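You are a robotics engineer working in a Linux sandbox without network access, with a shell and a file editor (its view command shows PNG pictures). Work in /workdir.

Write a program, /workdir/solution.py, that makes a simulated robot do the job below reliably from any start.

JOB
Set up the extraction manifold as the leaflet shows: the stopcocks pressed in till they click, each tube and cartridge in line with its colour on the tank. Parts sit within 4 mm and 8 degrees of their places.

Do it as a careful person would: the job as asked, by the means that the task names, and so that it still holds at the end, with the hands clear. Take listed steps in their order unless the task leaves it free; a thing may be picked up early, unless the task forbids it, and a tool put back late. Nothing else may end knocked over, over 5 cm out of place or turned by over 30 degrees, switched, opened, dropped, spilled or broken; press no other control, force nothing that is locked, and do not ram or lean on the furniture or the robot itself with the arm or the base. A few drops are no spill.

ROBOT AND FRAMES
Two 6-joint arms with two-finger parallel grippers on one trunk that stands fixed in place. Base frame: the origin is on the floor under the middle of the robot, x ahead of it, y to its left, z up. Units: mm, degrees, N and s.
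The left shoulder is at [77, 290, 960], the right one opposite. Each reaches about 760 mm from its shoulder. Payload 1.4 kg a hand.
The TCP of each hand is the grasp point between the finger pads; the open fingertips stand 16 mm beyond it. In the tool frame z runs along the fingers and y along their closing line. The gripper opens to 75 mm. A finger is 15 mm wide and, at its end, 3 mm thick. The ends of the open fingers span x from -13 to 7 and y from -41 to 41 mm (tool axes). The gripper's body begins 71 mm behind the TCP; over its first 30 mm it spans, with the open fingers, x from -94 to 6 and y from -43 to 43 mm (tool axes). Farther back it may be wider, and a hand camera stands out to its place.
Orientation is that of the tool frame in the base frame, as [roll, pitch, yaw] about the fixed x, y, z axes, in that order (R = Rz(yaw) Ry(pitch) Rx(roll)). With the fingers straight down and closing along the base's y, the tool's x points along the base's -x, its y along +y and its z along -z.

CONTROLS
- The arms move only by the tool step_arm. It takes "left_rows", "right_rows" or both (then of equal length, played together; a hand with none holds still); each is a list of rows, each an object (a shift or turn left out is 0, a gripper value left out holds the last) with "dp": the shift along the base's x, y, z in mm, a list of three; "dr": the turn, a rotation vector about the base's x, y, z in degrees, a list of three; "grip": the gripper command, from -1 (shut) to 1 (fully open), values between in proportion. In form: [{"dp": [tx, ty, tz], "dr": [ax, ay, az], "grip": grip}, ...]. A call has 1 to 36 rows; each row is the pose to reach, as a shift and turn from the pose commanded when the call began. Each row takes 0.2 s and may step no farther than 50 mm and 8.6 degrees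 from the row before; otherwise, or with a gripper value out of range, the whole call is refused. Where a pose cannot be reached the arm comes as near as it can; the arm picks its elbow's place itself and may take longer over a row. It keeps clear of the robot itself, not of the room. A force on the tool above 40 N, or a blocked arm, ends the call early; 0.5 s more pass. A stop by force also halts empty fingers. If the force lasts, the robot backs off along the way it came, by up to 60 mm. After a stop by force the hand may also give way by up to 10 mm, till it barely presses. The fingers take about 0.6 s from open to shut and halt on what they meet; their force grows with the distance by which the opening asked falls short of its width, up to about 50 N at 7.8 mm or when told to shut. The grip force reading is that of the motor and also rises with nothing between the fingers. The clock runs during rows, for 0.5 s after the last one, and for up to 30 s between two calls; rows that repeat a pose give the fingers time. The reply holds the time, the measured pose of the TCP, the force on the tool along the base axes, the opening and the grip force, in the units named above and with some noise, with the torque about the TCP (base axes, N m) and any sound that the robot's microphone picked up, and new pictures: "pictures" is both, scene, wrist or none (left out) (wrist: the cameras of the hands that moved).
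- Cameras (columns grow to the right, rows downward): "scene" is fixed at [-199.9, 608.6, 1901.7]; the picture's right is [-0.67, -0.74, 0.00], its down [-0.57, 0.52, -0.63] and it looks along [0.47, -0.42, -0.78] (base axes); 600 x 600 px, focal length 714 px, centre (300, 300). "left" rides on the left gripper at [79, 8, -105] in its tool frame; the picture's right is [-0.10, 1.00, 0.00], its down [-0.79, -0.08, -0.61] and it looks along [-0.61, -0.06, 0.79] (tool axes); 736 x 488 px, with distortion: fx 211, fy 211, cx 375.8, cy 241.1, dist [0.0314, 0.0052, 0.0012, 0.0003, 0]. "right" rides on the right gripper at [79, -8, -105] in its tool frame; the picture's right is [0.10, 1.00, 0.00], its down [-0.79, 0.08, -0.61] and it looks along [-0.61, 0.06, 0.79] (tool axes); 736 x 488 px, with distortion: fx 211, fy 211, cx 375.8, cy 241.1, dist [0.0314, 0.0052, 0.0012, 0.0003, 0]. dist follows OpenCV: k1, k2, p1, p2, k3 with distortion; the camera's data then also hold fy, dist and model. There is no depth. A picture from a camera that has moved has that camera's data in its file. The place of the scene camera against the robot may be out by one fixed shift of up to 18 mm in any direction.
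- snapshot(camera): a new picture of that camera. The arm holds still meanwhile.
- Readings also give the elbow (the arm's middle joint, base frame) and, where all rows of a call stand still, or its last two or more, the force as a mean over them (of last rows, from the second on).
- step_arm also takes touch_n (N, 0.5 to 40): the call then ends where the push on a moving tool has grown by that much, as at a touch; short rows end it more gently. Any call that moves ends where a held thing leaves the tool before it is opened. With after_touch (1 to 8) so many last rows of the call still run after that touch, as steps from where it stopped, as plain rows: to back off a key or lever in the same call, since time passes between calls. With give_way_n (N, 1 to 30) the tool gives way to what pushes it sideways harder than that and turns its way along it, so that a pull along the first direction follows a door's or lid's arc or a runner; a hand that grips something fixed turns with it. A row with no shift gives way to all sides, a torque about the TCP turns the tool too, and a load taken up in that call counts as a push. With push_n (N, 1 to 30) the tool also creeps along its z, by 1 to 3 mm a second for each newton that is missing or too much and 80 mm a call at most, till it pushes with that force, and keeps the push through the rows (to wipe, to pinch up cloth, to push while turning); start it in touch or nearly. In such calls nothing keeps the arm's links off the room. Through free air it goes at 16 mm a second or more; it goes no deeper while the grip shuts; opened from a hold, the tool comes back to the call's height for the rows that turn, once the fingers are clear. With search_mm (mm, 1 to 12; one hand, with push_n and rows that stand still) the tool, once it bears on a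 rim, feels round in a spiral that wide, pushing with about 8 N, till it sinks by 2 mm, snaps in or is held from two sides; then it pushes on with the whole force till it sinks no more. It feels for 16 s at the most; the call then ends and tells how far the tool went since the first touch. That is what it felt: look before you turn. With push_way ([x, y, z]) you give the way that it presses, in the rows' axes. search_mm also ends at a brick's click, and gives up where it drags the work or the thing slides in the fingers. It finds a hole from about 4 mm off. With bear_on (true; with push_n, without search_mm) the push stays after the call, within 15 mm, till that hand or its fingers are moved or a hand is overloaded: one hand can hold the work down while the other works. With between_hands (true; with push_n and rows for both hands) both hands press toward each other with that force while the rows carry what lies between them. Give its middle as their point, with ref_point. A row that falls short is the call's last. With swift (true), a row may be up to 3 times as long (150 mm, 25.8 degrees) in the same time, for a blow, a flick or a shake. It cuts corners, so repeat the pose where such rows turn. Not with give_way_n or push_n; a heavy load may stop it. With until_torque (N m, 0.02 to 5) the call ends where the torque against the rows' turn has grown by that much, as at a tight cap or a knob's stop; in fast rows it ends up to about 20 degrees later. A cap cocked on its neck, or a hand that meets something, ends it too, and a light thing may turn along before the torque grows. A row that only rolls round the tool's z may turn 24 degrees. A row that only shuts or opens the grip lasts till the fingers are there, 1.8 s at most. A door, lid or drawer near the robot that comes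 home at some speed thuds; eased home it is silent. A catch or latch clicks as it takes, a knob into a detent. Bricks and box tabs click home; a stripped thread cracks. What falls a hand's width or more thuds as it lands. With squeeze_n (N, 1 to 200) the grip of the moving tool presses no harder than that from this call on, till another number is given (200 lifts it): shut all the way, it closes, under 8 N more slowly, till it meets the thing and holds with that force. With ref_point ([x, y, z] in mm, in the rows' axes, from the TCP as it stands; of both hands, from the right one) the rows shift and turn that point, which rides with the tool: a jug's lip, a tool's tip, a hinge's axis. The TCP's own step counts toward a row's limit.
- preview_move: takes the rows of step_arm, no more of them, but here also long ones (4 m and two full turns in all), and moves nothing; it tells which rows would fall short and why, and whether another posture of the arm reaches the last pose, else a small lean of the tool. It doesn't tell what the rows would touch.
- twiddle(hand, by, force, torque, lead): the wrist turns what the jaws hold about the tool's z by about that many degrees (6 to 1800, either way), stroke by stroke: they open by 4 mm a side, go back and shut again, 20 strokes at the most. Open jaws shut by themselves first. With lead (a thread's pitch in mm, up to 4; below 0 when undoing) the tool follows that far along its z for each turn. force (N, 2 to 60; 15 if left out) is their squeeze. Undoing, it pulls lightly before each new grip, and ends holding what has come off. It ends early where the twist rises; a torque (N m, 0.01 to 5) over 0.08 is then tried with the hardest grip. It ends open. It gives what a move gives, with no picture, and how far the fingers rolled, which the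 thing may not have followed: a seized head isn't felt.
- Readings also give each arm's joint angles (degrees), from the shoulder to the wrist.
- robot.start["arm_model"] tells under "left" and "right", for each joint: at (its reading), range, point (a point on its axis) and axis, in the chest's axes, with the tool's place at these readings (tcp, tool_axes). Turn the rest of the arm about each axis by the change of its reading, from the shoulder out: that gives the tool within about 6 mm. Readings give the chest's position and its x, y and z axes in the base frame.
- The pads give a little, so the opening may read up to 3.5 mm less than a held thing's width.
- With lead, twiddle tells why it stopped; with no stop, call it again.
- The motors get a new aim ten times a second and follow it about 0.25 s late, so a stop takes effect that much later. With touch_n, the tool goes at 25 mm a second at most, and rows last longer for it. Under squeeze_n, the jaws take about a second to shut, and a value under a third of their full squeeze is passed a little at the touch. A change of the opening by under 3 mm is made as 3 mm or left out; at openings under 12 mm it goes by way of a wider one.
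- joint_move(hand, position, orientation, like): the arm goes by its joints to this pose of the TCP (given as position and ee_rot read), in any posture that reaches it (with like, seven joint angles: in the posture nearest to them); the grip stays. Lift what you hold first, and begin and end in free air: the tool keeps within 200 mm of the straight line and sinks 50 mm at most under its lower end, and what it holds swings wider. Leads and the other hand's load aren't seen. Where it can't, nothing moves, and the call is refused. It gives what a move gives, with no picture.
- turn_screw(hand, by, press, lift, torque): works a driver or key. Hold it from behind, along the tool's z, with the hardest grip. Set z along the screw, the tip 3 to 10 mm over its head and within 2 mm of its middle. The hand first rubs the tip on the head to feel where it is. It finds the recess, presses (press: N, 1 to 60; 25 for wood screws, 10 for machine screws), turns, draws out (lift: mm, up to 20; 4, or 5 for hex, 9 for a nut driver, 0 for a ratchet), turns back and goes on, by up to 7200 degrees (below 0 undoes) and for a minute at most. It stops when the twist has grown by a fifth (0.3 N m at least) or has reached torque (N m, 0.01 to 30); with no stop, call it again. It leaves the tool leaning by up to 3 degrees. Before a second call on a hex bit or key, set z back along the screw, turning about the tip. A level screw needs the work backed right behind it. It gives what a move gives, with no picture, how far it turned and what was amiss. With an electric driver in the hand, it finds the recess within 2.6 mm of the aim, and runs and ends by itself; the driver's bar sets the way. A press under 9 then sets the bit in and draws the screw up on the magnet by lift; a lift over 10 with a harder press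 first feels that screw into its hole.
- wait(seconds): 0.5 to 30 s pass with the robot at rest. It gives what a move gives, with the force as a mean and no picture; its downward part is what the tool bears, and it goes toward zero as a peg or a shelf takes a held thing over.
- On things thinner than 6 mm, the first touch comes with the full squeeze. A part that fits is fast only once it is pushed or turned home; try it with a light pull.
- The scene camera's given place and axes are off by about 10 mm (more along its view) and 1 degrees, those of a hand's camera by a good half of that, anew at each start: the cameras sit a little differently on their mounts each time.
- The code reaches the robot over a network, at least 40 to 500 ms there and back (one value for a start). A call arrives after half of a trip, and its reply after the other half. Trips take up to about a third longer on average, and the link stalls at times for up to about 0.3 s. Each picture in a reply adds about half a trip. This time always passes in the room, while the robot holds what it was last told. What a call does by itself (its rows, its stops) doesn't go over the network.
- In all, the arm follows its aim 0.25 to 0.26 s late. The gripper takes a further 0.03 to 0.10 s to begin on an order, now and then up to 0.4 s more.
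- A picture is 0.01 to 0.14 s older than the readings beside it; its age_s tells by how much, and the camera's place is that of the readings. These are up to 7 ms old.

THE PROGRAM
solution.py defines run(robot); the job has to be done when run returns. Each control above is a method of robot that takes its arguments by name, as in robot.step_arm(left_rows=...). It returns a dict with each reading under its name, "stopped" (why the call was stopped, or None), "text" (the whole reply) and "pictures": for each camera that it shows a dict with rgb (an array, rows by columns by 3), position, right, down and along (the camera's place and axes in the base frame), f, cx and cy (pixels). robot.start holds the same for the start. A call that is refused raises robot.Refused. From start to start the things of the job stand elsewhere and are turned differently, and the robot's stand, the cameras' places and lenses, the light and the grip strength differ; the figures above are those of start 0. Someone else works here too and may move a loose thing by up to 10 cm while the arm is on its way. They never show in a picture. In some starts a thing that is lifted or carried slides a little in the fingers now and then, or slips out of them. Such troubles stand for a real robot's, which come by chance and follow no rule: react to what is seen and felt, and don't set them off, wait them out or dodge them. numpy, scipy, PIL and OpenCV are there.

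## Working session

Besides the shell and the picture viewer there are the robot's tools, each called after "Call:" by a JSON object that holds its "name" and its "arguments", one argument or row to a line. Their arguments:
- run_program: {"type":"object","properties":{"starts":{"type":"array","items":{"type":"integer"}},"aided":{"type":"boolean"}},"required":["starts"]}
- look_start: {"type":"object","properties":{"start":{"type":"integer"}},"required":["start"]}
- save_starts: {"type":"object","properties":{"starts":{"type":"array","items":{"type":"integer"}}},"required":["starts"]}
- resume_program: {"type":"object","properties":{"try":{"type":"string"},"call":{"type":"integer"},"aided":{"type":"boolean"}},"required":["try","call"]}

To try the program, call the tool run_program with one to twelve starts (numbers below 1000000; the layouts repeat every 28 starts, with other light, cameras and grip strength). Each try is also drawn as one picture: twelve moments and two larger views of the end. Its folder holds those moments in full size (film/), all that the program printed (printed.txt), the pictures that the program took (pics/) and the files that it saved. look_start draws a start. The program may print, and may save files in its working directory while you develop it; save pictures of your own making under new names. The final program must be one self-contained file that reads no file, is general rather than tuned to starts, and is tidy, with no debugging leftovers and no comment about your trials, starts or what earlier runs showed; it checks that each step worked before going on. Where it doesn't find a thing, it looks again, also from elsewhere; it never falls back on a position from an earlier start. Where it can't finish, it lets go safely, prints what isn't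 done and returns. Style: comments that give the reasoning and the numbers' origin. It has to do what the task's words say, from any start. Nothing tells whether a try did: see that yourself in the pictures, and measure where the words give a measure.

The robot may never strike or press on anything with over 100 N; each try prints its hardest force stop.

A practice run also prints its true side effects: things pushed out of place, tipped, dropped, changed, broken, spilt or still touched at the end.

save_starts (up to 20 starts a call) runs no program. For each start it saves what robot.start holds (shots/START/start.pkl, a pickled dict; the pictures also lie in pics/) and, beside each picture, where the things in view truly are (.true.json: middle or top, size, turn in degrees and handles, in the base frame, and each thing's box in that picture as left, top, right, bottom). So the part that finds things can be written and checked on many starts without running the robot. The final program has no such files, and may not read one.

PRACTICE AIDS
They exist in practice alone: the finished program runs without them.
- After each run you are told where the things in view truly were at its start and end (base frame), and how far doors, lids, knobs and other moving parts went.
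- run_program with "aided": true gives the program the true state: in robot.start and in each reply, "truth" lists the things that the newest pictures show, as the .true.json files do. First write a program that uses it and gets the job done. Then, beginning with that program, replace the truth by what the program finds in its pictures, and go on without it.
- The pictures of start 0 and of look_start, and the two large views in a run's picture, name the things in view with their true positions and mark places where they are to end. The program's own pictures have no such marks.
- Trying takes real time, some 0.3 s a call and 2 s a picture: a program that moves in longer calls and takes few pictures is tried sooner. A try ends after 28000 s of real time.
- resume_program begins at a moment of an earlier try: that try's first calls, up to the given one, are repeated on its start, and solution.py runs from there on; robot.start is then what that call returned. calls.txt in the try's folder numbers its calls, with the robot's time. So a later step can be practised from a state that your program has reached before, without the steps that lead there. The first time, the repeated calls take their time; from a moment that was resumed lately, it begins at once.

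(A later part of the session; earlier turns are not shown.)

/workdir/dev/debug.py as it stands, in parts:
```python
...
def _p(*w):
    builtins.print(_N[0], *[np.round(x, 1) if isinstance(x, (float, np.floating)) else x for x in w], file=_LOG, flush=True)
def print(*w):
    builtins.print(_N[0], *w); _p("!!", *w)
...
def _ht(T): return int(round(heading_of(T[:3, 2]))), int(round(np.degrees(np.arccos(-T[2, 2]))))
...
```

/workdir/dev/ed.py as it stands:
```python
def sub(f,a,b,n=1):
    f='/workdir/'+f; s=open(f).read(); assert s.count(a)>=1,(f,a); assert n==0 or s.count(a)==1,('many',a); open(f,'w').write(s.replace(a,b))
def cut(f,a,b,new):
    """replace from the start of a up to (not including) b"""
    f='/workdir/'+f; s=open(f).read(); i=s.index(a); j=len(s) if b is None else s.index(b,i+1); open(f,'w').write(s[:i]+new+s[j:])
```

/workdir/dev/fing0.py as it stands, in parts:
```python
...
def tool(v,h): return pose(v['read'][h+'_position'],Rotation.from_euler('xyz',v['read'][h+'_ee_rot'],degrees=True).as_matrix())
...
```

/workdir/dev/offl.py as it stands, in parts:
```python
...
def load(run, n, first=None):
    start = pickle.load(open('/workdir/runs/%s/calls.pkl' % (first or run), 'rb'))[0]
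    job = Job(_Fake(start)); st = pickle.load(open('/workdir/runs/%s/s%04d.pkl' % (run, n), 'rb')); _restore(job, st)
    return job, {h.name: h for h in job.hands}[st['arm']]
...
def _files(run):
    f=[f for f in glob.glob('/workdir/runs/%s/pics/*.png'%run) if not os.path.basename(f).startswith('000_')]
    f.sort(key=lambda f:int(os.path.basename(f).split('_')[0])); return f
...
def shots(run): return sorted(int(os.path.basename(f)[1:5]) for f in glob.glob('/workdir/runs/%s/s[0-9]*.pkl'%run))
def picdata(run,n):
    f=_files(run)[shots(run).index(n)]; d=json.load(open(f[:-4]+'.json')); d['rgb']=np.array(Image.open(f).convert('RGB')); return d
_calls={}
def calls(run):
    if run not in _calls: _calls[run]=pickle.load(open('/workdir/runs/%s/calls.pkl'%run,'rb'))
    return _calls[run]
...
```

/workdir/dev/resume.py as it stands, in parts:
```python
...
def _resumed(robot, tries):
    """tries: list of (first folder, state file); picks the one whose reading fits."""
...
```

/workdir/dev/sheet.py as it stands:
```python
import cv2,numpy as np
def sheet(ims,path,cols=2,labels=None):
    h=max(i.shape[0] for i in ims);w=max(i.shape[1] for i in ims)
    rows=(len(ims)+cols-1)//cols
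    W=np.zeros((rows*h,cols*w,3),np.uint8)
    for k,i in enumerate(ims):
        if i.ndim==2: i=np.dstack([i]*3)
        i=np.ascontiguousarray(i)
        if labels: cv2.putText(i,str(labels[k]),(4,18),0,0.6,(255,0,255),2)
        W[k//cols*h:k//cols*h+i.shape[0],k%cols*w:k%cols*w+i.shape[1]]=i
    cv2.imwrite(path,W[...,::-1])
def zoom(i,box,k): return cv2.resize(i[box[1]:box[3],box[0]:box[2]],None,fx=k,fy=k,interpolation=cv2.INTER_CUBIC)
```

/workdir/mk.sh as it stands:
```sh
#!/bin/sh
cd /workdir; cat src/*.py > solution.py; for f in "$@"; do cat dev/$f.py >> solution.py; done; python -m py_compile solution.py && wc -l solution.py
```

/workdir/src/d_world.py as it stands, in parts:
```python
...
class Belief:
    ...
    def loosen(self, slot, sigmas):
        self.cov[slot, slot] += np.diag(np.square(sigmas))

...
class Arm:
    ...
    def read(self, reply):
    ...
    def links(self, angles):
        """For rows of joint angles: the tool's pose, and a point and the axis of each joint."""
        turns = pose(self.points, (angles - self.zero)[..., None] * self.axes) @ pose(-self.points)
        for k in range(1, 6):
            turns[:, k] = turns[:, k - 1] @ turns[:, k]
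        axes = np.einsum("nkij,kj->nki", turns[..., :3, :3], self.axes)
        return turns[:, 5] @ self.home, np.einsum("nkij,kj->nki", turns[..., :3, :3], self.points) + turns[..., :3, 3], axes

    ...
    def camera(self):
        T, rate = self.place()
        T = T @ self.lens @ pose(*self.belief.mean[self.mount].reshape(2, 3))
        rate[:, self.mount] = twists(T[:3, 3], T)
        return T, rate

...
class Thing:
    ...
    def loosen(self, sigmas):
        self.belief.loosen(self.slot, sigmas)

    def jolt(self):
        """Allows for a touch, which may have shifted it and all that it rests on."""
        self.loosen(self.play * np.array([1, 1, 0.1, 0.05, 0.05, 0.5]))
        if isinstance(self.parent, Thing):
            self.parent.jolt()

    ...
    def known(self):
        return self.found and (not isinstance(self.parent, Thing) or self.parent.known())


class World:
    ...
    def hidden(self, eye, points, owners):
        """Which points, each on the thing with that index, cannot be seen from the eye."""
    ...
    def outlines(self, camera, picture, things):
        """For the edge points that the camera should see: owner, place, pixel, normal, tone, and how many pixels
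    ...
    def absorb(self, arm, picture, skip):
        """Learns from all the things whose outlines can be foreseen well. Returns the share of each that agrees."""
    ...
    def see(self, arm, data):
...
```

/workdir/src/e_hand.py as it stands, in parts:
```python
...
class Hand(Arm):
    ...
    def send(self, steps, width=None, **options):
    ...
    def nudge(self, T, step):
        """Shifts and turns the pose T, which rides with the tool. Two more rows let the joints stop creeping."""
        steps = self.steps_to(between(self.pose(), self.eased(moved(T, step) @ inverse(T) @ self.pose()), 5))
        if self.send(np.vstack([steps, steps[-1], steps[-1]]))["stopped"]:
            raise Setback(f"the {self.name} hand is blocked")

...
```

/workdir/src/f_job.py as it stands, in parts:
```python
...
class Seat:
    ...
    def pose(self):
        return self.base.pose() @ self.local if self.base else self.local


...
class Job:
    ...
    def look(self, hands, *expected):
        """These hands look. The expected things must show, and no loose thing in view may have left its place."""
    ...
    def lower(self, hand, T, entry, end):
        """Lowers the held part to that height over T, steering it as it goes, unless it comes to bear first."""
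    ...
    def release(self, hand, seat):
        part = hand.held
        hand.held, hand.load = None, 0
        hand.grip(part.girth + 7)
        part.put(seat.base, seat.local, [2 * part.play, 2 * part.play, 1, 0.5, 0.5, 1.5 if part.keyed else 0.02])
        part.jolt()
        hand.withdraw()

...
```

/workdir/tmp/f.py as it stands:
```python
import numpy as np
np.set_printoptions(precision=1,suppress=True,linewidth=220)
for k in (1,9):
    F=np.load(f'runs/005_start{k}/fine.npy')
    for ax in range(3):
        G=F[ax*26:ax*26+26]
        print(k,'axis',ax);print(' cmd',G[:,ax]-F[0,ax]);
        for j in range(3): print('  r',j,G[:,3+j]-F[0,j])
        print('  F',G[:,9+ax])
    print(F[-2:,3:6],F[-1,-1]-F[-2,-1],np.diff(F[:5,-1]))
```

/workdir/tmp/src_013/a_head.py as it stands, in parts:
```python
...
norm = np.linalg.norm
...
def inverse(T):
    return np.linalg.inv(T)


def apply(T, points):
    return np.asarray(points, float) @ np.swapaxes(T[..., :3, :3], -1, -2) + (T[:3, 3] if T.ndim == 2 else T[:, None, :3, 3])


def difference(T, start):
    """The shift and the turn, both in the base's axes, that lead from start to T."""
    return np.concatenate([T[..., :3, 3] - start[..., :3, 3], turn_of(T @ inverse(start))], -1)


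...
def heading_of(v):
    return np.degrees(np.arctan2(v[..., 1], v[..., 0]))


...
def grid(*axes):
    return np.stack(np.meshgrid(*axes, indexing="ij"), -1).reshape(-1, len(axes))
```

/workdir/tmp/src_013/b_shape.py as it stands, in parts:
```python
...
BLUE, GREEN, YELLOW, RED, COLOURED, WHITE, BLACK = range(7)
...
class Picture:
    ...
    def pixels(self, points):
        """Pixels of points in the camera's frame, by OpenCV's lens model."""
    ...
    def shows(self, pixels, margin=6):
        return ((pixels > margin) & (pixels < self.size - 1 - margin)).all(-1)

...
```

```bash
cd /workdir/dev && cat > z.py <<'E'
# z.py run thing-index|h z scale hw,hh n... : zoom on a thing, raw and overlay (after absorbing)
from offl import *
from sheet import sheet
run=sys.argv[1]; which=sys.argv[2]; zz=float(sys.argv[3]); k=float(sys.argv[4]); hw,hh=map(int,sys.argv[5].split(',')); ims=[]; raw=[]
for n in map(int,sys.argv[6:]):
    job,arm=load(run,n); pic=job.world.see(arm,picdata(run,n)); job.world.absorb(arm,pic,[arm.other.fingers])
    part=(arm.held or arm.other.held) if which=='h' else job.world.things[int(which)]
    c=pic.pixels(apply(inverse(arm.camera()[0]),apply(part.pose(),[(0,0,zz)])))[0].round().astype(int)
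    x0,y0=np.clip(c-(hw,hh),0,pic.size-(2*hw,2*hh)).astype(int); crop=(pic.rgb[y0:y0+2*hh,x0:x0+2*hw]).astype(np.float32); crop=(crop*230/np.percentile(crop,99)).clip(0,255).astype(np.uint8)
    im=cv2.resize(crop,None,fx=k,fy=k,interpolation=cv2.INTER_CUBIC)
    for p in job.world.outlines(arm.camera()[0],pic,[t for t in job.world.things if t.known()])[2]:
        cv2.circle(im,tuple(int(round(a)) for a in (p-(x0,y0)+.5)*k-.5),1,(0,255,255),-1)
    ims.append(im[::-1,::-1].copy())
sheet(ims,'/workdir/tmp/s0.png',min(len(ims),max(1,1600//ims[0].shape[1])),labels=sys.argv[6:])
E
export OMP_NUM_THREADS=1 OPENBLAS_NUM_THREADS=1; python z.py 016_start30 16 18 4 40,45 450 468 487 498 500 452 469 488 519 520; grep look ../runs/016_start30/log.txt | awk '$1>=440 && $1<=462' | cut -c1-180
```

```text
443   look l jump [1.6 1.4 0.4] tank 0.91 cartrB 0.93 rack 0.68 lid 0.69 tube 0.33 stopc 0.77 cartr 0.97 
446   look l jump [0.6 0.1 0.5] tank 0.95 cartrB 0.93 rack 0.58 lid 0.27 tube 0.69 stopc 0.65 cartr 0.97 
450   look l jump [-0.3  0.2 -0. ] tank 0.90 cartrB 1.00 rack 0.60 lid 0.24 tube 0.68 stopc* 0.76 stopc 0.56 cartr 0.97 held [ 0.4 -0.1 -0.   0.1  0.  -0.5]
452   look l jump [ 0.4  0.7 -1. ] tank 0.98 cartrB 0.83 rack 0.64 lid 0.63 tube 0.31 stopc* 0.71 stopc 0.77 cartr 0.98 held [-0.1  0.1  0.3  0.1  0.1  0.3]
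457   look l jump [ 0.  -0.6 -0. ] tank 0.87 rack 0.33 lid 0.85 tube 0.09 stopc 1.00 stopc* 0.88 held [-0.1  0.1  0.1 -0.   0.  -0.2]
458   look r jump [ 0.2 -0.6 -0.7] tank 0.52 tube B 1.00 rack 0.90 lid 0.82 stopc 0.64 stopc* 0.55 held [ 0.   0.  -0.1 -0.5  0.2  0.1]
460   look l jump [0.5 0.9 0. ] tank 0.86 rack 0.34 lid 0.85 tube 0.14 stopc 0.92 stopc* 0.76 held [ 0.1  0.  -0.3 -0.  -0.  -0.1]
461   look r jump [-0.  -0.1 -0.1] tank 0.57 tube B 1.00 rack 0.94 lid 0.79 stopc 0.68 stopc* 0.55 held [-0.  -0.   0.1  0.2 -0.1 -0. ]
```

View /workdir/tmp/s0.png

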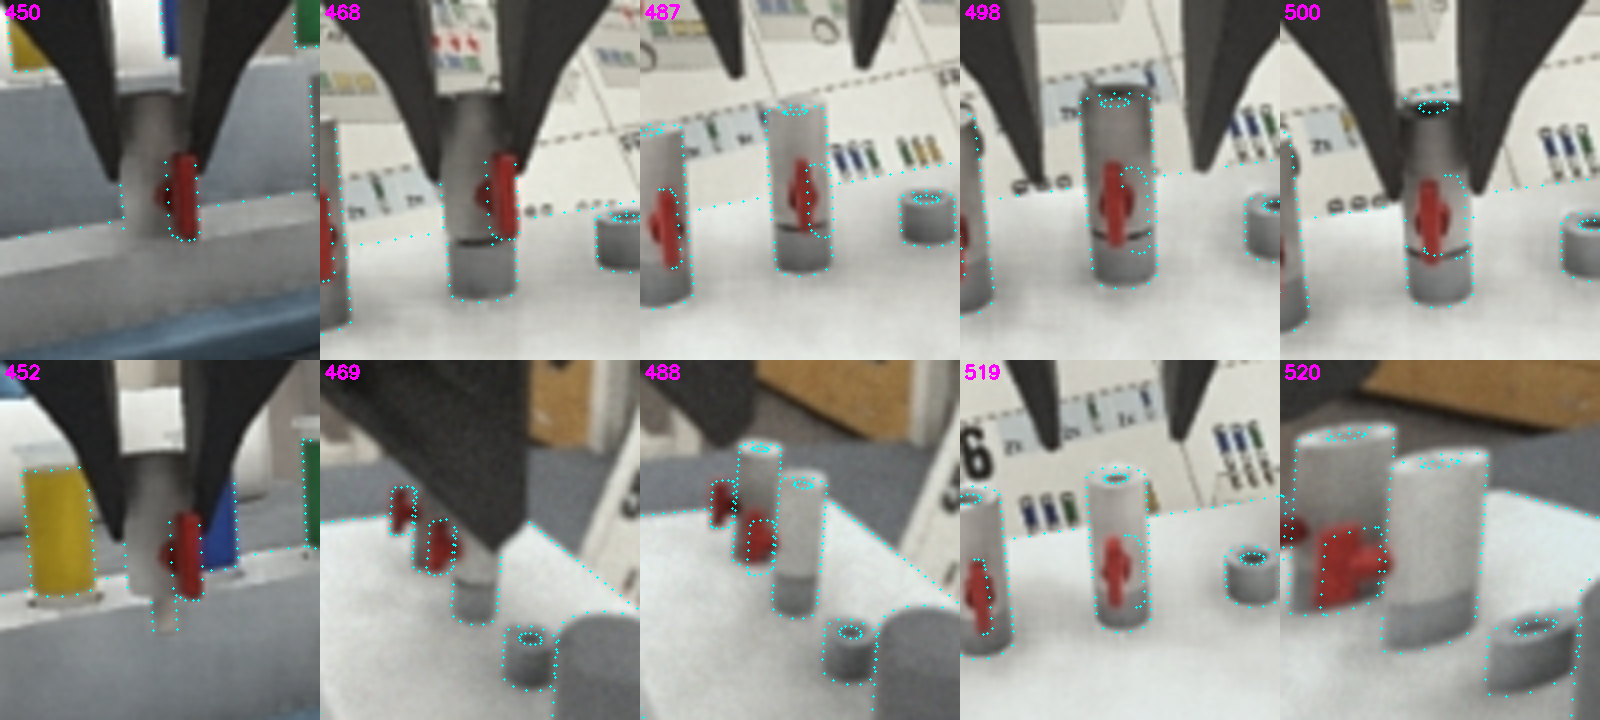

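```bash
cd /workdir && cat src/b_shape.py
```

```text
# ---------------------------------------------------------------- shapes

# How the inside of an edge compares with what lies beyond it in a picture.
LIGHT, DARK, VIVID, ANY = range(4)
# What a spot on a thing looks like. COLOURED is any of the first three.
BLUE, GREEN, YELLOW, RED, COLOURED, WHITE, BLACK = range(7)
COLOUR_NAMES = ["blue", "green", "yellow"]


class Shape:
    """A thing as edges to measure, marks to find it by, and convex solids that hide and obstruct."""

    def __init__(self, spacing=4.1):
        self.spacing = spacing
        self.edges = np.zeros((0, 16))   # place, tangent, outward, seen face, hidden face, tone
        self.flanks = np.zeros((0, 5))   # point of an upright cylinder's axis, radius, tone
        self.marks = []                  # place, look, and 1 if the place has that look or -1 if it lacks it
        self.solids = []                 # hull, planes, whether opaque

    def mark(self, xs, ys, z, look, sign=1):
        self.marks += [(np.array([x, y, z], float), look, sign) for x in xs for y in ys]

    def edge(self, place, tangent, outward, seen, hidden, tone):
        columns = [np.broadcast_to(v, place.shape) for v in (place, tangent, outward, seen, hidden)]
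        self.edges = np.vstack([self.edges, np.column_stack(columns + [np.full(len(place), tone)])])

    def solid(self, corners, opaque=True):
        hull = ConvexHull(np.array(corners, float))
        self.solids.append((hull, np.unique(hull.equations.round(6), axis=0), opaque))

    def line(self, a, b, outward, seen, hidden, tone, trim=1.5):
        a, b = np.array(a, float), np.array(b, float)
        length = norm(b - a)
        if length > 2 * trim:
            along = np.linspace(trim, length - trim, int(length / self.spacing) + 2)
            self.edge(a + np.outer(along, unit(b - a)), unit(b - a), outward, seen, hidden, tone)

    def spokes(self, radius, axes=(X, Y)):
        angles = np.linspace(0, 2 * np.pi, max(12, int(7 * radius / self.spacing)), endpoint=False)
        return np.outer(np.cos(angles), axes[0]) + np.outer(np.sin(angles), axes[1])

    def box(self, x, y, z, tone=None, trim=6.0, opaque=True, foot=True):
        """Of a box only the outline counts: the edges between a seen and a hidden face, short of round corners.

        Without foot, the lower edges are left out: what stands on a surface meets it in its own shadow."""
        spans = np.array([x, y, z], float)
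        self.solid(grid(*spans), opaque)
        for k in range(3 if tone is not None else 0):
            i, j = (k + 1) % 3, (k + 2) % 3
            for high_i, high_j in np.ndindex(2, 2):
                ends = np.zeros((2, 3))
                ends[:, k], ends[:, i], ends[:, j] = spans[k], spans[i, high_i], spans[j, high_j]
                one, other = np.eye(3)[i] * (2 * high_i - 1), np.eye(3)[j] * (2 * high_j - 1)
                if trim < 2 or k < 2 and (foot or ends[0, 2] == z[1]):
                    self.line(*ends, one + other, one, other, tone, trim)
                    self.line(*ends, one + other, other, one, tone, trim)

    def cylinder(self, z, radius, tone=None, rims="", x=0, y=0, opaque=True):
        """An upright cylinder. Rims: t, b the outline of its top and bottom; n the top's near arc."""
        axis, out = np.array([x, y, 0.0]), self.spokes(radius)
        self.solid([axis + h * Z + radius * spoke for spoke in self.spokes(0) for h in z], opaque)
        if tone is None:
            return
        low, high = (axis + h * Z + radius * out for h in z)
        along = np.cross(Z, out)
        if "t" in rims:
            self.edge(high, along, out + Z, Z, out, tone)
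        if "n" in rims:
            self.edge(high, along, Z, out, -out, tone)
        if "b" in rims:
            self.edge(low, along, -Z, out, -out, tone)
        heights = np.linspace(z[0] + 1.5, z[1] - 1.5, int((z[1] - z[0]) / self.spacing * 1.5) + 1)
        self.flanks = np.vstack([self.flanks, [(x, y, h, radius, tone) for h in heights]])

    def disc(self, centre, radius, tone, axes=(X, Y)):
        out, face = self.spokes(radius, axes), np.cross(*axes)
        self.edge(np.array(centre) + radius * out, np.cross(face, out), out, face, -face, tone)

    def outline(self, eye):
        """The edge points that face the eye, as rows of place, tangent, outward direction and tone."""
        sight = unit(eye - self.edges[:, :3])
        facing = ((self.edges[:, 9:12] * sight).sum(1) > 0.2) & ((self.edges[:, 12:15] * sight).sum(1) < 0)
        rows = [self.edges[facing][:, np.r_[:9, 15]]]
        axis, radius, tone = np.split(self.flanks, [3, 4], axis=1)
        level = (eye - axis) * (1, 1, 0)
        near = np.minimum(radius / (norm(level, axis=1, keepdims=True) + 1e-9), 0.99)
        for sign in (1, -1):
            side = near * unit(level) + sign * np.sqrt(1 - near ** 2) * np.cross(Z, unit(level))
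            rows.append(np.hstack([axis + radius * side, np.broadcast_to(Z, side.shape), side, tone]))
        return np.vstack(rows)

    def hides(self, eye, points, margins):
        """Which points lie behind a solid, seen from the eye, with the solids grown by each point's margin."""
        hidden = np.zeros(len(points), bool)
        rays = (points - eye).T
        for _, planes, opaque in self.solids:
            if opaque:
                rate = planes[:, :3] @ rays + 1e-9
                cross = (margins - (planes[:, :3] @ eye + planes[:, 3])[:, None]) / rate
                hidden |= np.where(rate < 0, cross, 0).max(0) < np.where(rate > 0, cross, 1).min(0).clip(max=1)
        return hidden

    def skin(self, spacing):
        """Points all over the solids, about that far apart."""
        points = []
        for hull, _, _ in self.solids:
            for corners in hull.points[hull.simplices]:
                n = int(norm(corners - np.roll(corners, 1, 0), axis=1).max() / spacing) + 1
                points += [np.array([i, j, n - i - j]) / n @ corners for i in range(n + 1) for j in range(n + 1 - i)]
        points = np.array(points)
        return points[np.unique((points / spacing * (1.3, 4, 1.3)).round(), axis=0, return_index=True)[1]]

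    def distance(self, points, enough):
        """How far each point is outside the solids, or at least `enough`."""
        nearest = np.full(len(points), float(enough))
        for hull, planes, _ in self.solids:
            near = ((points > hull.min_bound - enough) & (points < hull.max_bound + enough)).all(1)
            to_faces = (points[near] @ planes[:, :3].T + planes[:, 3]).max(1)
            nearest[near] = np.minimum(nearest[near], to_faces)
        return nearest


# ---------------------------------------------------------------- pictures

class Picture:
    GREY = np.array([125, 130, 131], np.float32)    # the table's colour in a picture in which white has no cast

    def __init__(self, data):
        self.rgb = np.array(data["rgb"], np.float32)
        self.size = np.array(self.rgb.shape[1::-1])
        self.focus = np.array([data["f"], data.get("fy", data["f"])])
        self.middle = np.array([data["cx"], data["cy"]])
        self.distortion = data.get("dist", np.zeros(5))
        self.looks = None

    def pixels(self, points):
        """Pixels of points in the camera's frame, by OpenCV's lens model."""
        depth = np.maximum(points[..., 2], 1.0)
        x, y = points[..., 0] / depth, points[..., 1] / depth
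        k1, k2, p1, p2, k3 = self.distortion
        r = x * x + y * y
        gain = 1 + r * (k1 + r * (k2 + r * k3))
        bent = np.stack([x * gain + 2 * p1 * x * y + p2 * (r + 2 * x * x),
                         y * gain + 2 * p2 * x * y + p1 * (r + 2 * y * y)], -1)
        return np.clip(bent * self.focus + self.middle, -1e4, 1e4)

    def shows(self, pixels, margin=6):
        return ((pixels > margin) & (pixels < self.size - 1 - margin)).all(-1)

    def sample(self, pixels):
        """Colours at an array of rows by columns of pixels."""
        return cv2.remap(self.rgb, pixels.astype(np.float32), None, cv2.INTER_CUBIC, borderMode=cv2.BORDER_REPLICATE)

    def classify(self, grey):
        """Evens out exposure and cast by the table's grey, and notes how much each pixel has each look, from 0 to 1."""
        self.rgb *= self.GREY / grey
        red, green, blue = np.moveaxis(self.rgb / self.GREY, 2, 0)
        high, low = np.maximum(np.maximum(red, green), blue), np.minimum(np.minimum(red, green), blue)
        leads = [blue - np.maximum(red, green), green - np.maximum(red, blue),
                 np.minimum(red, green) - blue - 1.2 * np.abs(red - green) + 0.3 * np.maximum(red - green, 0),
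                 red - 1.3 * np.maximum(green, blue)]
        hues = [np.clip((lead / (high + 0.15) - 0.1) / 0.12, 0, 1) for lead in leads]
        # White parts are about twice as bright as the table, the black ones half as bright.
        self.looks = np.array(hues + [np.maximum.reduce(hues[:3]), np.clip((low - 1.25) / 0.3, 0, 1),
                                      np.clip((0.8 - high) / 0.2, 0, 1)], np.float32)

    def trace(self, pixels, normals, tones, reach):
        """Walks along each normal in half pixels. Returns the steps and, at each, the picture's slope, the contrast
        of an edge of the wanted tone (0 for none), and whether the inside is the lighter side."""
        steps = np.arange(-reach - 3, reach + 3.1, 0.5)
        line = pixels[:, None] + steps[:, None] * normals[:, None]
        beside = normals[:, None, ::-1] * (1, -1)
        profile = sum(self.sample(line + k * beside) for k in (-1, 0, 1)) / 3
        slope = norm(profile[:, 4:-2] - profile[:, 2:-4], axis=2)
        inside, outside = profile[:, :-6], profile[:, 6:]
        lighter = inside.mean(2) - outside.mean(2)
        # Burnt-out white would take on a tint from the evening out.
        richer = np.ptp(inside.clip(max=220), axis=2) - np.ptp(outside.clip(max=220), axis=2)
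        contrast = np.choose(tones[:, None], [lighter, -lighter, np.where(richer > 17, richer, 0), np.abs(lighter)])
        peak = np.zeros(slope.shape, bool)
        peak[:, 1:-1] = (slope[:, 1:-1] > slope[:, :-2]) & (slope[:, 1:-1] >= slope[:, 2:])
        # A step of 10 grey levels stands clear of the grain; one of 60 is as good as any.
        return steps[3:-3], slope, peak * (contrast > 10) * np.minimum(contrast, 60), np.sign(lighter)

    def find_edges(self, pixels, normals, tones, spread):
        """For each expected edge point: how far along its normal the picture has it (NaN for nowhere), and
        whether it is lighter inside. Spread is how far off the expectation may be, in pixels."""
        steps, slope, contrast, lighter = self.trace(pixels, normals, tones, min(2.5 * spread.max(), 40))
        score = contrast * np.exp(-0.5 * (steps / spread[:, None]) ** 2)
        rows, best = np.arange(len(pixels)), np.clip(score.argmax(1), 1, len(steps) - 2)
        before, at, after = (slope[rows, best + k] for k in (-1, 0, 1))
        offset = steps[best] + 0.25 * (before - after) / np.minimum(before - 2 * at + after, -1e-6)
        found = (score[rows, best] > 0) & (np.abs(steps[best]) < 2.5 * spread)
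        return np.where(found, offset, np.nan), lighter[rows, best]

    def support(self, pixels, normals, tones, shifts):
        """For each row of shifts along the normals, how well the edge points would then lie on the picture's edges.

        An edge counts for more where it is the only one far and wide, as the borders of a coloured band are."""
        steps, _, contrast, _ = self.trace(pixels, normals, tones, 40)
        near = grey_dilation(np.minimum(contrast / 40, 1), structure=-(np.arange(-5, 6)[None] / 5) ** 2)
        evidence = np.log1p(near / (0.1 + near.mean(1, keepdims=True)))
        columns = np.clip(2 * (shifts - steps[0]) + 0.5, 0, len(steps) - 1).astype(int)
        return evidence[np.arange(len(pixels)), columns].sum(1)
```

```bash
cd /workdir/dev && export OMP_NUM_THREADS=1 OPENBLAS_NUM_THREADS=1; cat > t21.py <<'E'
# the handles' turn from their red blob, in the pictures after the last press
from offl import *
import re
def turn(job,arm,pic,c):
    cam=arm.camera()[0]; T=c.pose(); eye=apply(inverse(T),cam[:3,3])
    az=heading_of(eye)+90
    if abs(az)>45 or norm(eye)>230: return None
    P=grid([-1,1],np.linspace(-13,-9,3),np.linspace(11.5,21.5,5)); th=np.arange(-40,41,1.)
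    W=apply(T@pose(degrees=np.outer(th,Z)),P); px=pic.pixels(apply(inverse(cam),W.reshape(-1,3))).reshape(len(th),-1,2)
    if not pic.shows(px).all(): return None
    if job.world.hidden(cam[:3,3],apply(T,[(0,-17,17),(5,-16,17),(-5,-16,17)]),np.full(3,-1)).any(): return None
    m=cv2.GaussianBlur(pic.looks[RED],(0,0),1.0); s=cv2.remap(m,px.astype(np.float32),None,cv2.INTER_LINEAR).mean(1)
    if s.max()<.4: return None
    w=np.clip(s-.7*s.max(),0,None); return (w@th)/w.sum()+heading_of((inverse(job.lid.pose())@T)[:3,0])
if __name__=='__main__':
  for run in sys.argv[1:]:
    log=open('/workdir/runs/%s/log.txt'%run).read(); pr=[(int(a),b) for a,b in re.findall(r'^(\d+) \* press (\w+)',log,re.M)]
    if not pr: continue
    sh=[n for n in shots(run) if n>pr[0][0]]; pick=set(sh[-4:])
    for a,_ in pr: pick|=set([n for n in sh if n>a][:2])
    pick|=set([n for n in sh if n>pr[-1][0]][::7])
    res={}
    for n in sorted(pick):
        job,arm=load(run,n); pic=job.world.see(arm,picdata(run,n)); job.world.absorb(arm,pic,[arm.other.fingers])
        for c in job.stopcocks:
            if c.parent is job.lid:
                t=turn(job,arm,pic,c)
                if t is not None: res.setdefault(round(c.local[0,3]),[]).append(t)
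    print(run,''.join('C' if b=='True' else '-' for a,b in pr),' | '.join('%d: %.0f (%d,±%.0f)'%(x,np.median(v),len(v),np.std(v)) for x,v in sorted(res.items())),flush=True)
E
(python t21.py 016_start30 016_start48 016_start53 014_start25 014_start26 012_start12 012_start14 011_start0 > ../tmp/o1.txt 2>&1 &) ; python t21.py 011_start2 011_start3 011_start5 011_start6 011_start7 011_start9 011_start10 011_start11 011_start13; sleep 20; cat ../tmp/o1.txt
```

```text
016_start30 C-CCCCCC -94: -1 (10,±1) | -64: -17 (8,±3) | -34: 0 (7,±1) | 34: 1 (6,±2) | 64: 1 (6,±1) | 94: 2 (2,±1)
016_start48 CC------ -94: 1 (10,±1) | -64: 0 (9,±1) | -34: -8 (7,±4)Traceback (most recent call last):
  File "/workdir/dev/t21.py", line 24, in <module>
    job,arm=load(run,n); pic=job.world.see(arm,picdata(run,n)); job.world.absorb(arm,pic,[arm.other.fingers])
                                               ~~~~~~~^^^^^^^
  File "/workdir/dev/offl.py", line 22, in picdata
    f=_files(run)[shots(run).index(n)]; d=json.load(open(f[:-4]+'.json')); d['rgb']=np.array(Image.open(f).convert('RGB')); return d
      ~~~~~~~~~~~^^^^^^^^^^^^^^^^^^^^^
IndexError: list index out of range
```

```bash
cd /workdir; cat tmp/o1.txt | cut -c1-200; for d in runs/01[1-6]*; do echo -n "$d:$(ls $d/pics 2>/dev/null | wc -l)/$(ls $d/v*.jpg 2>/dev/null | wc -l) "; done; df -h /workdir | tail -1; du -sh runs
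```

```text
016_start30 C-CCCCCC -94: -1 (10,±1) | -64: -17 (8,±3) | -34: 0 (7,±1) | 34: 1 (6,±2) | 64: 1 (6,±1) | 94: 2 (2,±1)
016_start48 CC------ -94: 1 (10,±1) | -64: 0 (9,±1) | -34: -8 (7,±4)
runs/011_start0:0/183 runs/011_start10:0/308 runs/011_start11:0/312 runs/011_start12:0/360 runs/011_start13:0/302 runs/011_start2:0/337 runs/011_start3:0/313 runs/011_start5:0/294 runs/011_start6:0/296 runs/011_start7:0/310 runs/011_start8:0/332 runs/011_start9:0/297 runs/012_start12:0/289 runs/012_start14:0/359 runs/013_start15:0/0 runs/013_start16:0/0 runs/013_start17:0/0 runs/013_start18:0/0 runs/013_start19:0/0 runs/013_start20:0/0 runs/013_start21:0/0 runs/013_start22:0/0 runs/013_start23:0/0 runs/013_start24:0/0 runs/013_start25:0/0 runs/013_start26:0/0 runs/014_start20:512/251 runs/014_start25:674/332 runs/014_start26:616/303 runs/015_start25:2/0 runs/016_start30:1140/565 runs/016_start48:374/182 runs/016_start53:594/292 /dev/vda        252G  5.5G   76G   7% /
4.0G	runs
```

```bash
cd /workdir/dev && export OMP_NUM_THREADS=1 OPENBLAS_NUM_THREADS=1; cat ../tmp/o1.txt | cut -c1-200; pgrep -fa t21; python - <<'E'
from ed import *
sub('dev/offl.py','''def picdata(run,n):
''','''def picdata(run,n):
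    if not _files(run):
        arm=pickle.load(open('/workdir/runs/%s/s%04d.pkl'%(run,n),'rb'))['arm']; d=dict(calls(run)[0]['pictures'][arm])
        d['rgb']=cv2.resize(cv2.imread('/workdir/runs/%s/v%04d.jpg'%(run,n))[::-1,::-1,::-1],None,fx=.5,fy=.5,interpolation=cv2.INTER_AREA)/.9; return d
''')
E
timeout 550 python t21.py 011_start2 011_start3 011_start5 011_start6 011_start7 011_start9 011_start10 011_start11 011_start13 012_start12 012_start14;  cat ../tmp/o1.txt | cut -c1-200
```

```text
016_start30 C-CCCCCC -94: -1 (10,±1) | -64: -17 (8,±3) | -34: 0 (7,±1) | 34: 1 (6,±2) | 64: 1 (6,±1) | 94: 2 (2,±1)
016_start48 CC------ -94: 1 (10,±1) | -64: 0 (9,±1) | -34: -8 (7,±4)
011_start2 -C-C-CCCC -94: 1 (14,±2) | -64: 2 (9,±2) | -34: 3 (6,±1) | 34: -0 (3,±1) | 64: 0 (3,±2) | 94: -4 (1,±0)
011_start3 -CCCCCC -94: 20 (8,±3) | -64: 0 (7,±1) | -34: 1 (3,±2) | 34: 2 (3,±7) | 64: -2 (3,±6) | 94: 4 (2,±7)
011_start5 CCCCCC -94: -2 (7,±2) | -64: 0 (5,±2) | -34: -1 (5,±1) | 34: 1 (4,±2) | 64: 4 (3,±3) | 94: 2 (2,±2)
011_start6 -CCCCCC -94: 4 (10,±2) | -64: -1 (8,±1) | -34: 1 (7,±1) | 34: -1 (3,±1) | 64: -2 (3,±1) | 94: -5 (1,±0)
011_start7 C-C-CCCC -94: -2 (10,±2) | -64: -4 (10,±2) | -34: 0 (7,±1) | 34: -1 (4,±1) | 64: -2 (2,±0) | 94: -2 (1,±0)
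016_start30 C-CCCCCC -94: -1 (10,±1) | -64: -17 (8,±3) | -34: 0 (7,±1) | 34: 1 (6,±2) | 64: 1 (6,±1) | 94: 2 (2,±1)
016_start48 CC------ -94: 1 (10,±1) | -64: 0 (9,±1) | -34: -8 (7,±4)
016_start53 C-CC-CCC -94: -1 (10,±1) | -64: 6 (8,±2) | -34: 1 (7,±1) | 34: 6 (5,±2) | 64: 1 (2,±0) | 94: 1 (1,±0)
014_start25 -CC-CCCC -94: -3 (10,±1) | -64: -0 (9,±1) | -34: 2 (7,±1) | 34: 1 (4,±0) | 64: 1 (3,±0) | 94: 0 (2,±0)
014_start26 -CCCCCC -94: 3 (11,±1) | -64: -1 (9,±1) | -34: -1 (7,±1) | 34: 1 (4,±0) | 64: 2 (3,±0) | 94: 2 (1,±0)
Traceback (most recent call last):
  File "/workdir/dev/t21.py", line 24, in <module>
    job,arm=load(run,n); pic=job.world.see(arm,picdata(run,n)); job.world.absorb(arm,pic,[arm.other.fingers])
                                               ~~~~~~~^^^^^^^
  File "/workdir/dev/offl.py", line 22, in picdata
    if not _files(run):
      ^^^^^^^^^^^^^^^^^
IndexError: list index out of rangeTraceback (most recent call last):
  File "/workdir/dev/t21.py", line 24, in <module>
    job,arm=load(run,n); pic=job.world.see(arm,picdata(run,n)); job.world.absorb(arm,pic,[arm.other.fingers])
                             ~~~~~~~~~~~~~^^^^^^^^^^^^^^^^^^^^
  File "all", line 842, in see
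  File "all", line 230, in sample
cv2.error: OpenCV(4.12.0) /io/opencv/modules/imgproc/src/imgwarp.cpp:1703: error: (-215:Assertion failed) !_map1.empty() in function 'remap'
```

```bash
cd /workdir && cat > dev/ex9.py <<'E'

def _press(self, tag):
    angles, (tool, points, axes) = self.angles, self.links(self.angles[None])
    levers = np.cross(axes[0], tool[0, :3, 3] - points[0]) / 1000
    aims, demand = [tool[0]], np.zeros(3)
    for force in np.arange(0, 40, 2.0):
        demand += 2 * Z + (0.2, 0.2, 0.4) * (force * Z - self.force)
        aim = self.links((angles - np.degrees(levers @ demand / self.STIFFNESS))[None])[0][0]
        offset = difference(aim, aims[0]); lag = difference(aim, self.links(self.angles[None])[0][0])
        if self.held.clicked or norm(self.force) > 35: break
        rep = self.send(np.outer([1 / 3, 2 / 3, 1, 1, 1], difference(aim, aims[-1])), pictures="wrist")
        _p(tag, "offset %.0f %.1f lag %.0f %.1f" % (norm(offset[:3]), norm(offset[3:]), norm(lag[:3]), norm(lag[3:])), self.force, self.reading[:3, 3], _ht(self.reading), self.width, rep["stopped"], rep.get("heard"), "pic")
        cv2.imwrite("p%04d.jpg" % _N[0], rep["pictures"][self.name]["rgb"][::-1, ::-1, ::-1])
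        if rep["stopped"]:
            _p(rep["text"][-900:]); self.send(np.zeros((3, 6))); return
        aims.append(aim)
    self.send(difference(np.array(aims[::-1] + aims[:1]), aims[-1]))
def _exp(robot):
    job = _resumed(robot, TRIES); hand = [h for h in job.hands if h.held][0]; part = hand.held; seat = part.seat
    def see(tag):
        part.loosen([0, 0, 0, 0, 0, 8])
        for h in (hand, hand.other): h.look()
        _p(tag, "part-seat", difference(part.pose(), seat.pose()), "hand", _ht(hand.pose()), "lid", job.lid.pose()[:3, 3], heading_of(job.lid.pose()[:3, 0]), robot.calls[-1][2][hand.name + "_wrist_torque"])
    job.lower(hand, seat.pose(), seat.entry, 0.8); see("before")
    _press(hand, "first"); see("after press")
    for a in (6, 6, -6, -6):
        hand.nudge(part.pose(), np.r_[0, 0, 0, 0, 0, a]); job.lid.jolt(); see("twist %d" % a)
    part.clicked = False; _press(hand, "second"); see("after second")
    job.release(hand, seat); see("released")
_run = _exp
TRIES = [("016_start48", "016_start48/s0509.pkl")]
E
./mk.sh debug resume ex9; cd dev; cat > t22.py <<'E'
from offl import *
import t21
# does the ordinary fit find a turned handle?
for run,idx,ns in (('016_start30',16,(487,488,493,498,519,520)),('016_start30',15,(438,439)),('016_start30',17,(572,573)),('016_start48',17,(527,528,557,558))):
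  for sig in (6,12):
    out=[]
    for n in ns:
        job,arm=load(run,n); c=job.world.things[idx]; c.loosen([0,0,0,0,0,sig]); pic=job.world.see(arm,picdata(run,n)); sh=job.world.absorb(arm,pic,[arm.other.fingers])
        out.append('%d%s %.0f±%.1f (%.2f)'%(n,arm.name[0],heading_of((inverse(job.lid.pose())@c.pose())[:3,0]),np.sqrt(job.world.belief.cov[c.slot,c.slot][5,5]),sh.get(c,-1)))
    print(run,idx,sig,' | '.join(out),flush=True)
E
export OMP_NUM_THREADS=1 OPENBLAS_NUM_THREADS=1; python t22.py
```

```text
1632 solution.py
016_start30 16 6 487l 0±6.2 (0.05) | 488r -0±6.2 (0.23) | 493l -10±1.4 (0.62) | 498l -8±2.0 (0.38) | 519l -9±1.7 (0.46) | 520r -5±3.6 (0.55)
016_start30 16 12 487l -16±1.9 (0.77) | 488r -0±12.1 (0.18) | 493l -18±1.4 (0.85) | 498l -16±1.9 (0.85) | 519l -19±1.3 (1.00) | 520r -10±4.7 (0.55)
016_start30 15 6 438l -0±1.6 (0.77) | 439r 0±2.4 (0.59)
016_start30 15 12 438l -1±1.6 (0.86) | 439r 0±2.5 (0.59)
016_start30 17 6 572r 1±1.2 (0.86) | 573l -0±2.0 (0.59)
016_start30 17 12 572r 1±1.3 (0.86) | 573l -0±2.1 (0.59)
016_start48 17 6 527l 1±1.6 (0.95) | 528r 1±3.1 (0.59) | 557l -2±1.0 (0.95) | 558r -4±2.7 (0.57)
016_start48 17 12 527l 1±1.7 (1.00) | 528r 1±3.4 (0.59) | 557l -2±1.1 (0.95) | 558r -5±2.9 (0.64)
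```

Call:
{"name": "resume_program", "arguments": {
  "try": "016_start48",
  "call": 509
}}

```text
start 48: the program ran to its end; ended at 972 s after 55 calls; force stops 0; side effects: none; picture: runs/019_start48/film.png
truly, at the start (base frame, mm): manifold tank middle [551.0, 49.0, 802.0], turned -114.0 degrees; manifold rack middle [548.0, -282.0, 803.0], turned -97.0 degrees; manifold lid middle [416.0, 359.0, 780.0], turned -86.0 degrees; collection tube middle [545.0, 308.0, 798.0], turned -86.0 degrees; collection tube middle [537.0, 427.0, 798.0], turned -86.0 degrees; collection tube middle [534.0, 467.0, 798.0], turned -86.0 degrees; collection tube middle [542.0, 347.0, 798.0], turned -86.0 degrees; collection tube middle [547.0, 268.0, 798.0], turned -86.0 degrees; collection tube middle [539.0, 387.0, 798.0], turned -86.0 degrees; extraction cartridge middle [441.0, -249.0, 785.0], turned -97.0 degrees; extraction cartridge middle [428.0, -368.0, 785.0], turned -97.0 degrees; extraction cartridge middle [437.0, -289.0, 785.0], turned -97.0 degrees; extraction cartridge middle [451.0, -170.0, 785.0], turned -97.0 degrees; extraction cartridge middle [446.0, -209.0, 785.0], turned -97.0 degrees; extraction cartridge middle [432.0, -328.0, 785.0], turned -97.0 degrees; stopcock middle [382.0, -162.0, 768.0], turned -97.0 degrees
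truly, at the end (base frame, mm): manifold tank middle [552.0, 49.0, 802.0], turned -114.0 degrees; manifold rack middle [568.0, 53.0, 803.0], turned -114.0 degrees; manifold lid middle [570.0, 53.0, 869.0], turned -114.0 degrees; collection tube middle [594.0, 111.0, 804.0], turned -114.0 degrees; collection tube middle [607.0, 139.0, 804.0], turned -115.0 degrees; collection tube middle [583.0, 83.0, 804.0], turned -134.0 degrees; collection tube middle [555.0, 21.0, 804.0], turned -124.0 degrees; collection tube middle [541.0, -5.0, 804.0], turned -113.0 degrees; collection tube middle [529.0, -33.0, 804.0], turned -136.0 degrees; extraction cartridge middle [441.0, -249.0, 785.0], turned -97.0 degrees; extraction cartridge middle [428.0, -368.0, 785.0], turned -97.0 degrees; extraction cartridge middle [437.0, -289.0, 785.0], turned -97.0 degrees; extraction cartridge middle [451.0, -170.0, 785.0], turned -97.0 degrees; extraction cartridge middle [446.0, -209.0, 785.0], turned -97.0 degrees; extraction cartridge middle [432.0, -329.0, 785.0], turned -97.0 degrees; stopcock middle [605.0, 141.0, 892.0], turned -115.0 degrees
real 1208
```

```bash
cd /workdir; grep -v "look \|  step \|^left_\|^right_\|^chest" runs/019_start48/log.txt | cut -c1-200
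```

```text
0 resumed (np.float64(0.36502815398735006), '016_start48')
2 * lower stopcock 0.8 [ 0.1 -1.1  1.3 -0.4 -0.3  0. ] [-3.7  1.3  2.2]
4 before part-seat [ 0.1 -0.4  1.7 -0.5 -0.1 -0.4] hand (-43, 49) lid [559.6  51.9 836.6] -113.9 [0.02, 0.05, 0.0]
5 first offset 11 2.4 lag 11 2.4 [-1.6  0.8  3.4] [575.9  84.8 915.7] (-42, 52) 11.3 None None pic
6 first offset 21 4.4 lag 20 4.4 [1.1 0.3 8. ] [575.7  85.1 914.3] (-42, 52) 11.3 None None pic
7 first offset 22 4.6 lag 21 4.7 [-0.7  0.4  5.9] [576.5  85.7 914.6] (-42, 52) 11.3 None None pic
8 first offset 33 7.0 lag 32 6.9 [ 1.3 -0.4  8.6] [575.4  85.4 913.7] (-42, 52) 11.3 None None pic
9 first offset 40 8.6 lag 39 8.5 [-2.1  0.3  9.8] [575.2  86.9 912.2] (-42, 51) 11.3 None None pic
10 first offset 53 11.3 lag 49 10.6 [ 1.  -0.7 12.1] [573.7  87.1 911.2] (-43, 51) 11.3 None None pic
11 first offset 61 13.1 lag 55 12.0 [ 0.6 -0.5 13.7] [572.8  86.  910.1] (-42, 51) 11.5 None None pic
12 first offset 71 15.2 lag 65 14.4 [ 0.5 -0.3 16.1] [572.8  86.9 909.2] (-42, 51) 11.3 None None pic
13 first offset 80 17.1 lag 73 15.9 [ 3.1 -0.9 17.3] [570.9  87.7 906.7] (-42, 50) 11.3 None None pic
14 first offset 88 18.8 lag 78 17.1 [ 3.3 -1.3 18.9] [571.2  89.2 906.1] (-42, 50) 11.3 None None pic
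15 first offset 97 20.6 lag 85 18.8 [ 2.4 -1.  21.9] [570.8  89.3 904.6] (-42, 50) 11.3 None None pic
16 first offset 104 22.3 lag 92 20.1 [ 3.4 -1.6 21.8] [570.2  90.4 902.1] (-42, 49) 11.3 None None pic
17 first offset 115 24.5 lag 101 22.3 [ 3.5 -2.8 22. ] [569.6  90.7 898.8] (-42, 49) 11.5 None None pic
18 first offset 128 27.4 lag 111 24.6 [ 3.  -2.6 25.1] [568.8  90.9 897.3] (-42, 49) 11.5 None snap pic
21 after press part-seat [-0.4  0.   0.3 -0.3 -0.4  0. ] hand (-43, 49) lid [559.7  52.2 836.6] -113.9 [0.06, 0.04, -0.01]
24 twist 6 part-seat [-0.4 -0.5  0.4 -0.6 -0.8  0.5] hand (-38, 49) lid [560.2  51.9 836.6] -113.7 [0.01, 0.15, -0.16]
27 twist 6 part-seat [-0.5 -0.6  0.4 -0.4 -0.9  1.9] hand (-32, 49) lid [560.2  52.  836.6] -113.7 [0.03, 0.11, -0.18]
30 twist -6 part-seat [-0.3 -0.3  0.5 -0.7 -0.5  1.3] hand (-36, 49) lid [559.5  53.6 836.7] -114.5 [-0.03, -0.01, 0.19]
33 twist -6 part-seat [-0.5 -0.5  0.4 -0.6 -0.7 -3.8] hand (-42, 49) lid [559.5  53.6 836.7] -114.6 [-0.11, -0.05, 0.24]
34 second offset 14 3.0 lag 14 3.0 [ 0.1 -0.1  3. ] [575.2  86.1 913.8] (-42, 52) 11.3 None None pic
35 second offset 22 4.7 lag 21 4.7 [ 0.1 -0.2  4.1] [575.3  86.5 913.2] (-42, 52) 11.3 None None pic
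36 second offset 32 6.7 lag 30 6.7 [ 1.4 -0.3  8.4] [574.7  85.7 912.5] (-42, 51) 11.5 None None pic
37 second offset 36 7.5 lag 33 7.4 [ 0.8 -0.2  9.6] [574.6  86.7 911.9] (-42, 51) 11.5 None None pic
38 second offset 42 8.8 lag 38 8.6 [-0.4  0.4 12.3] [574.1  86.9 910.7] (-42, 51) 11.5 None None pic
39 second offset 48 10.1 lag 43 9.6 [-0.2  0.2 13.7] [573.8  87.8 909.7] (-43, 51) 11.5 None None pic
40 second offset 55 11.6 lag 49 10.7 [ 1.1 -0.1 13. ] [572.7  86.5 909.2] (-43, 51) 11.5 None None pic
41 second offset 66 13.9 lag 60 13.4 [ 0.5 -0.1 15.4] [572.3  87.3 908.5] (-43, 51) 11.5 None None pic
42 second offset 76 16.2 lag 69 15.5 [ 1.6 -0.4 15.9] [571.8  87.3 907. ] (-42, 50) 11.5 None None pic
43 second offset 89 18.9 lag 80 17.8 [ 4.4 -1.7 18.2] [570.3  89.1 904.4] (-42, 50) 11.5 None None pic
44 second offset 98 20.7 lag 86 19.3 [ 3.  -1.8 21.5] [570.6  89.9 903.3] (-42, 50) 11.5 None None pic
45 second offset 105 22.3 lag 92 20.6 [ 3.7 -1.9 22.3] [569.7  88.9 902.2] (-42, 50) 11.5 None None pic
46 second offset 114 24.2 lag 101 22.3 [ 5.4 -2.9 21.7] [569.6  90.7 899.3] (-42, 49) 11.5 None None pic
47 second offset 126 26.9 lag 110 24.8 [ 3.7 -3.  24.2] [569.   91.3 896.1] (-42, 49) 11.5 None None pic
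48 second offset 139 29.6 lag 121 27.2 [ 4.1 -1.9 27.2] [577.4  84.4 911.5] (-42, 53) 11.5 stopped in row 5 (left hand): the arm was blocked; the commanded pose is now the measured one None pic
48 4, 84.4, 911.5]
left joints allow a turn about the tool's z of: [100.0, -130.0]
stops so far: 1
stopped in row 5 (left hand): the arm was blocked; the commanded pose is now the measured one
50   JUMP l scene [ 1. -2.  1.  0.  0.  0.]
51   JUMP r scene [-3.  1.  0.  0.  0.  0.]
51   JUMP r stopcock [-1.7 -5.6  4.1 -4.8  1.5  0. ]
51 after second part-seat [-2.4 -2.   1.5  0.8  1.2 -1.9] hand (-43, 50) lid [559.7  53.7 836.8] -114.6 [-0.06, 0.04, -0.04]
53 * release lid [-0.2  0.8 -1.2 -0.1 -0.3 -0.6] rack [-0.  -0.8 -0.8 -0.  -0.4  0.3] real 1204 cpu 8
54   JUMP l scene [-1.  2. -2.  0.  0.  0.]
55   JUMP r scene [ 1. -1.  0.  0.  0.  0.]
55 released part-seat [-0.2  0.1  0.4 -0.1  0.   1. ] hand (-43, 50) lid [561.1  52.7 836.7] -114.4 [-0.01, 0.02, -0.01]
```

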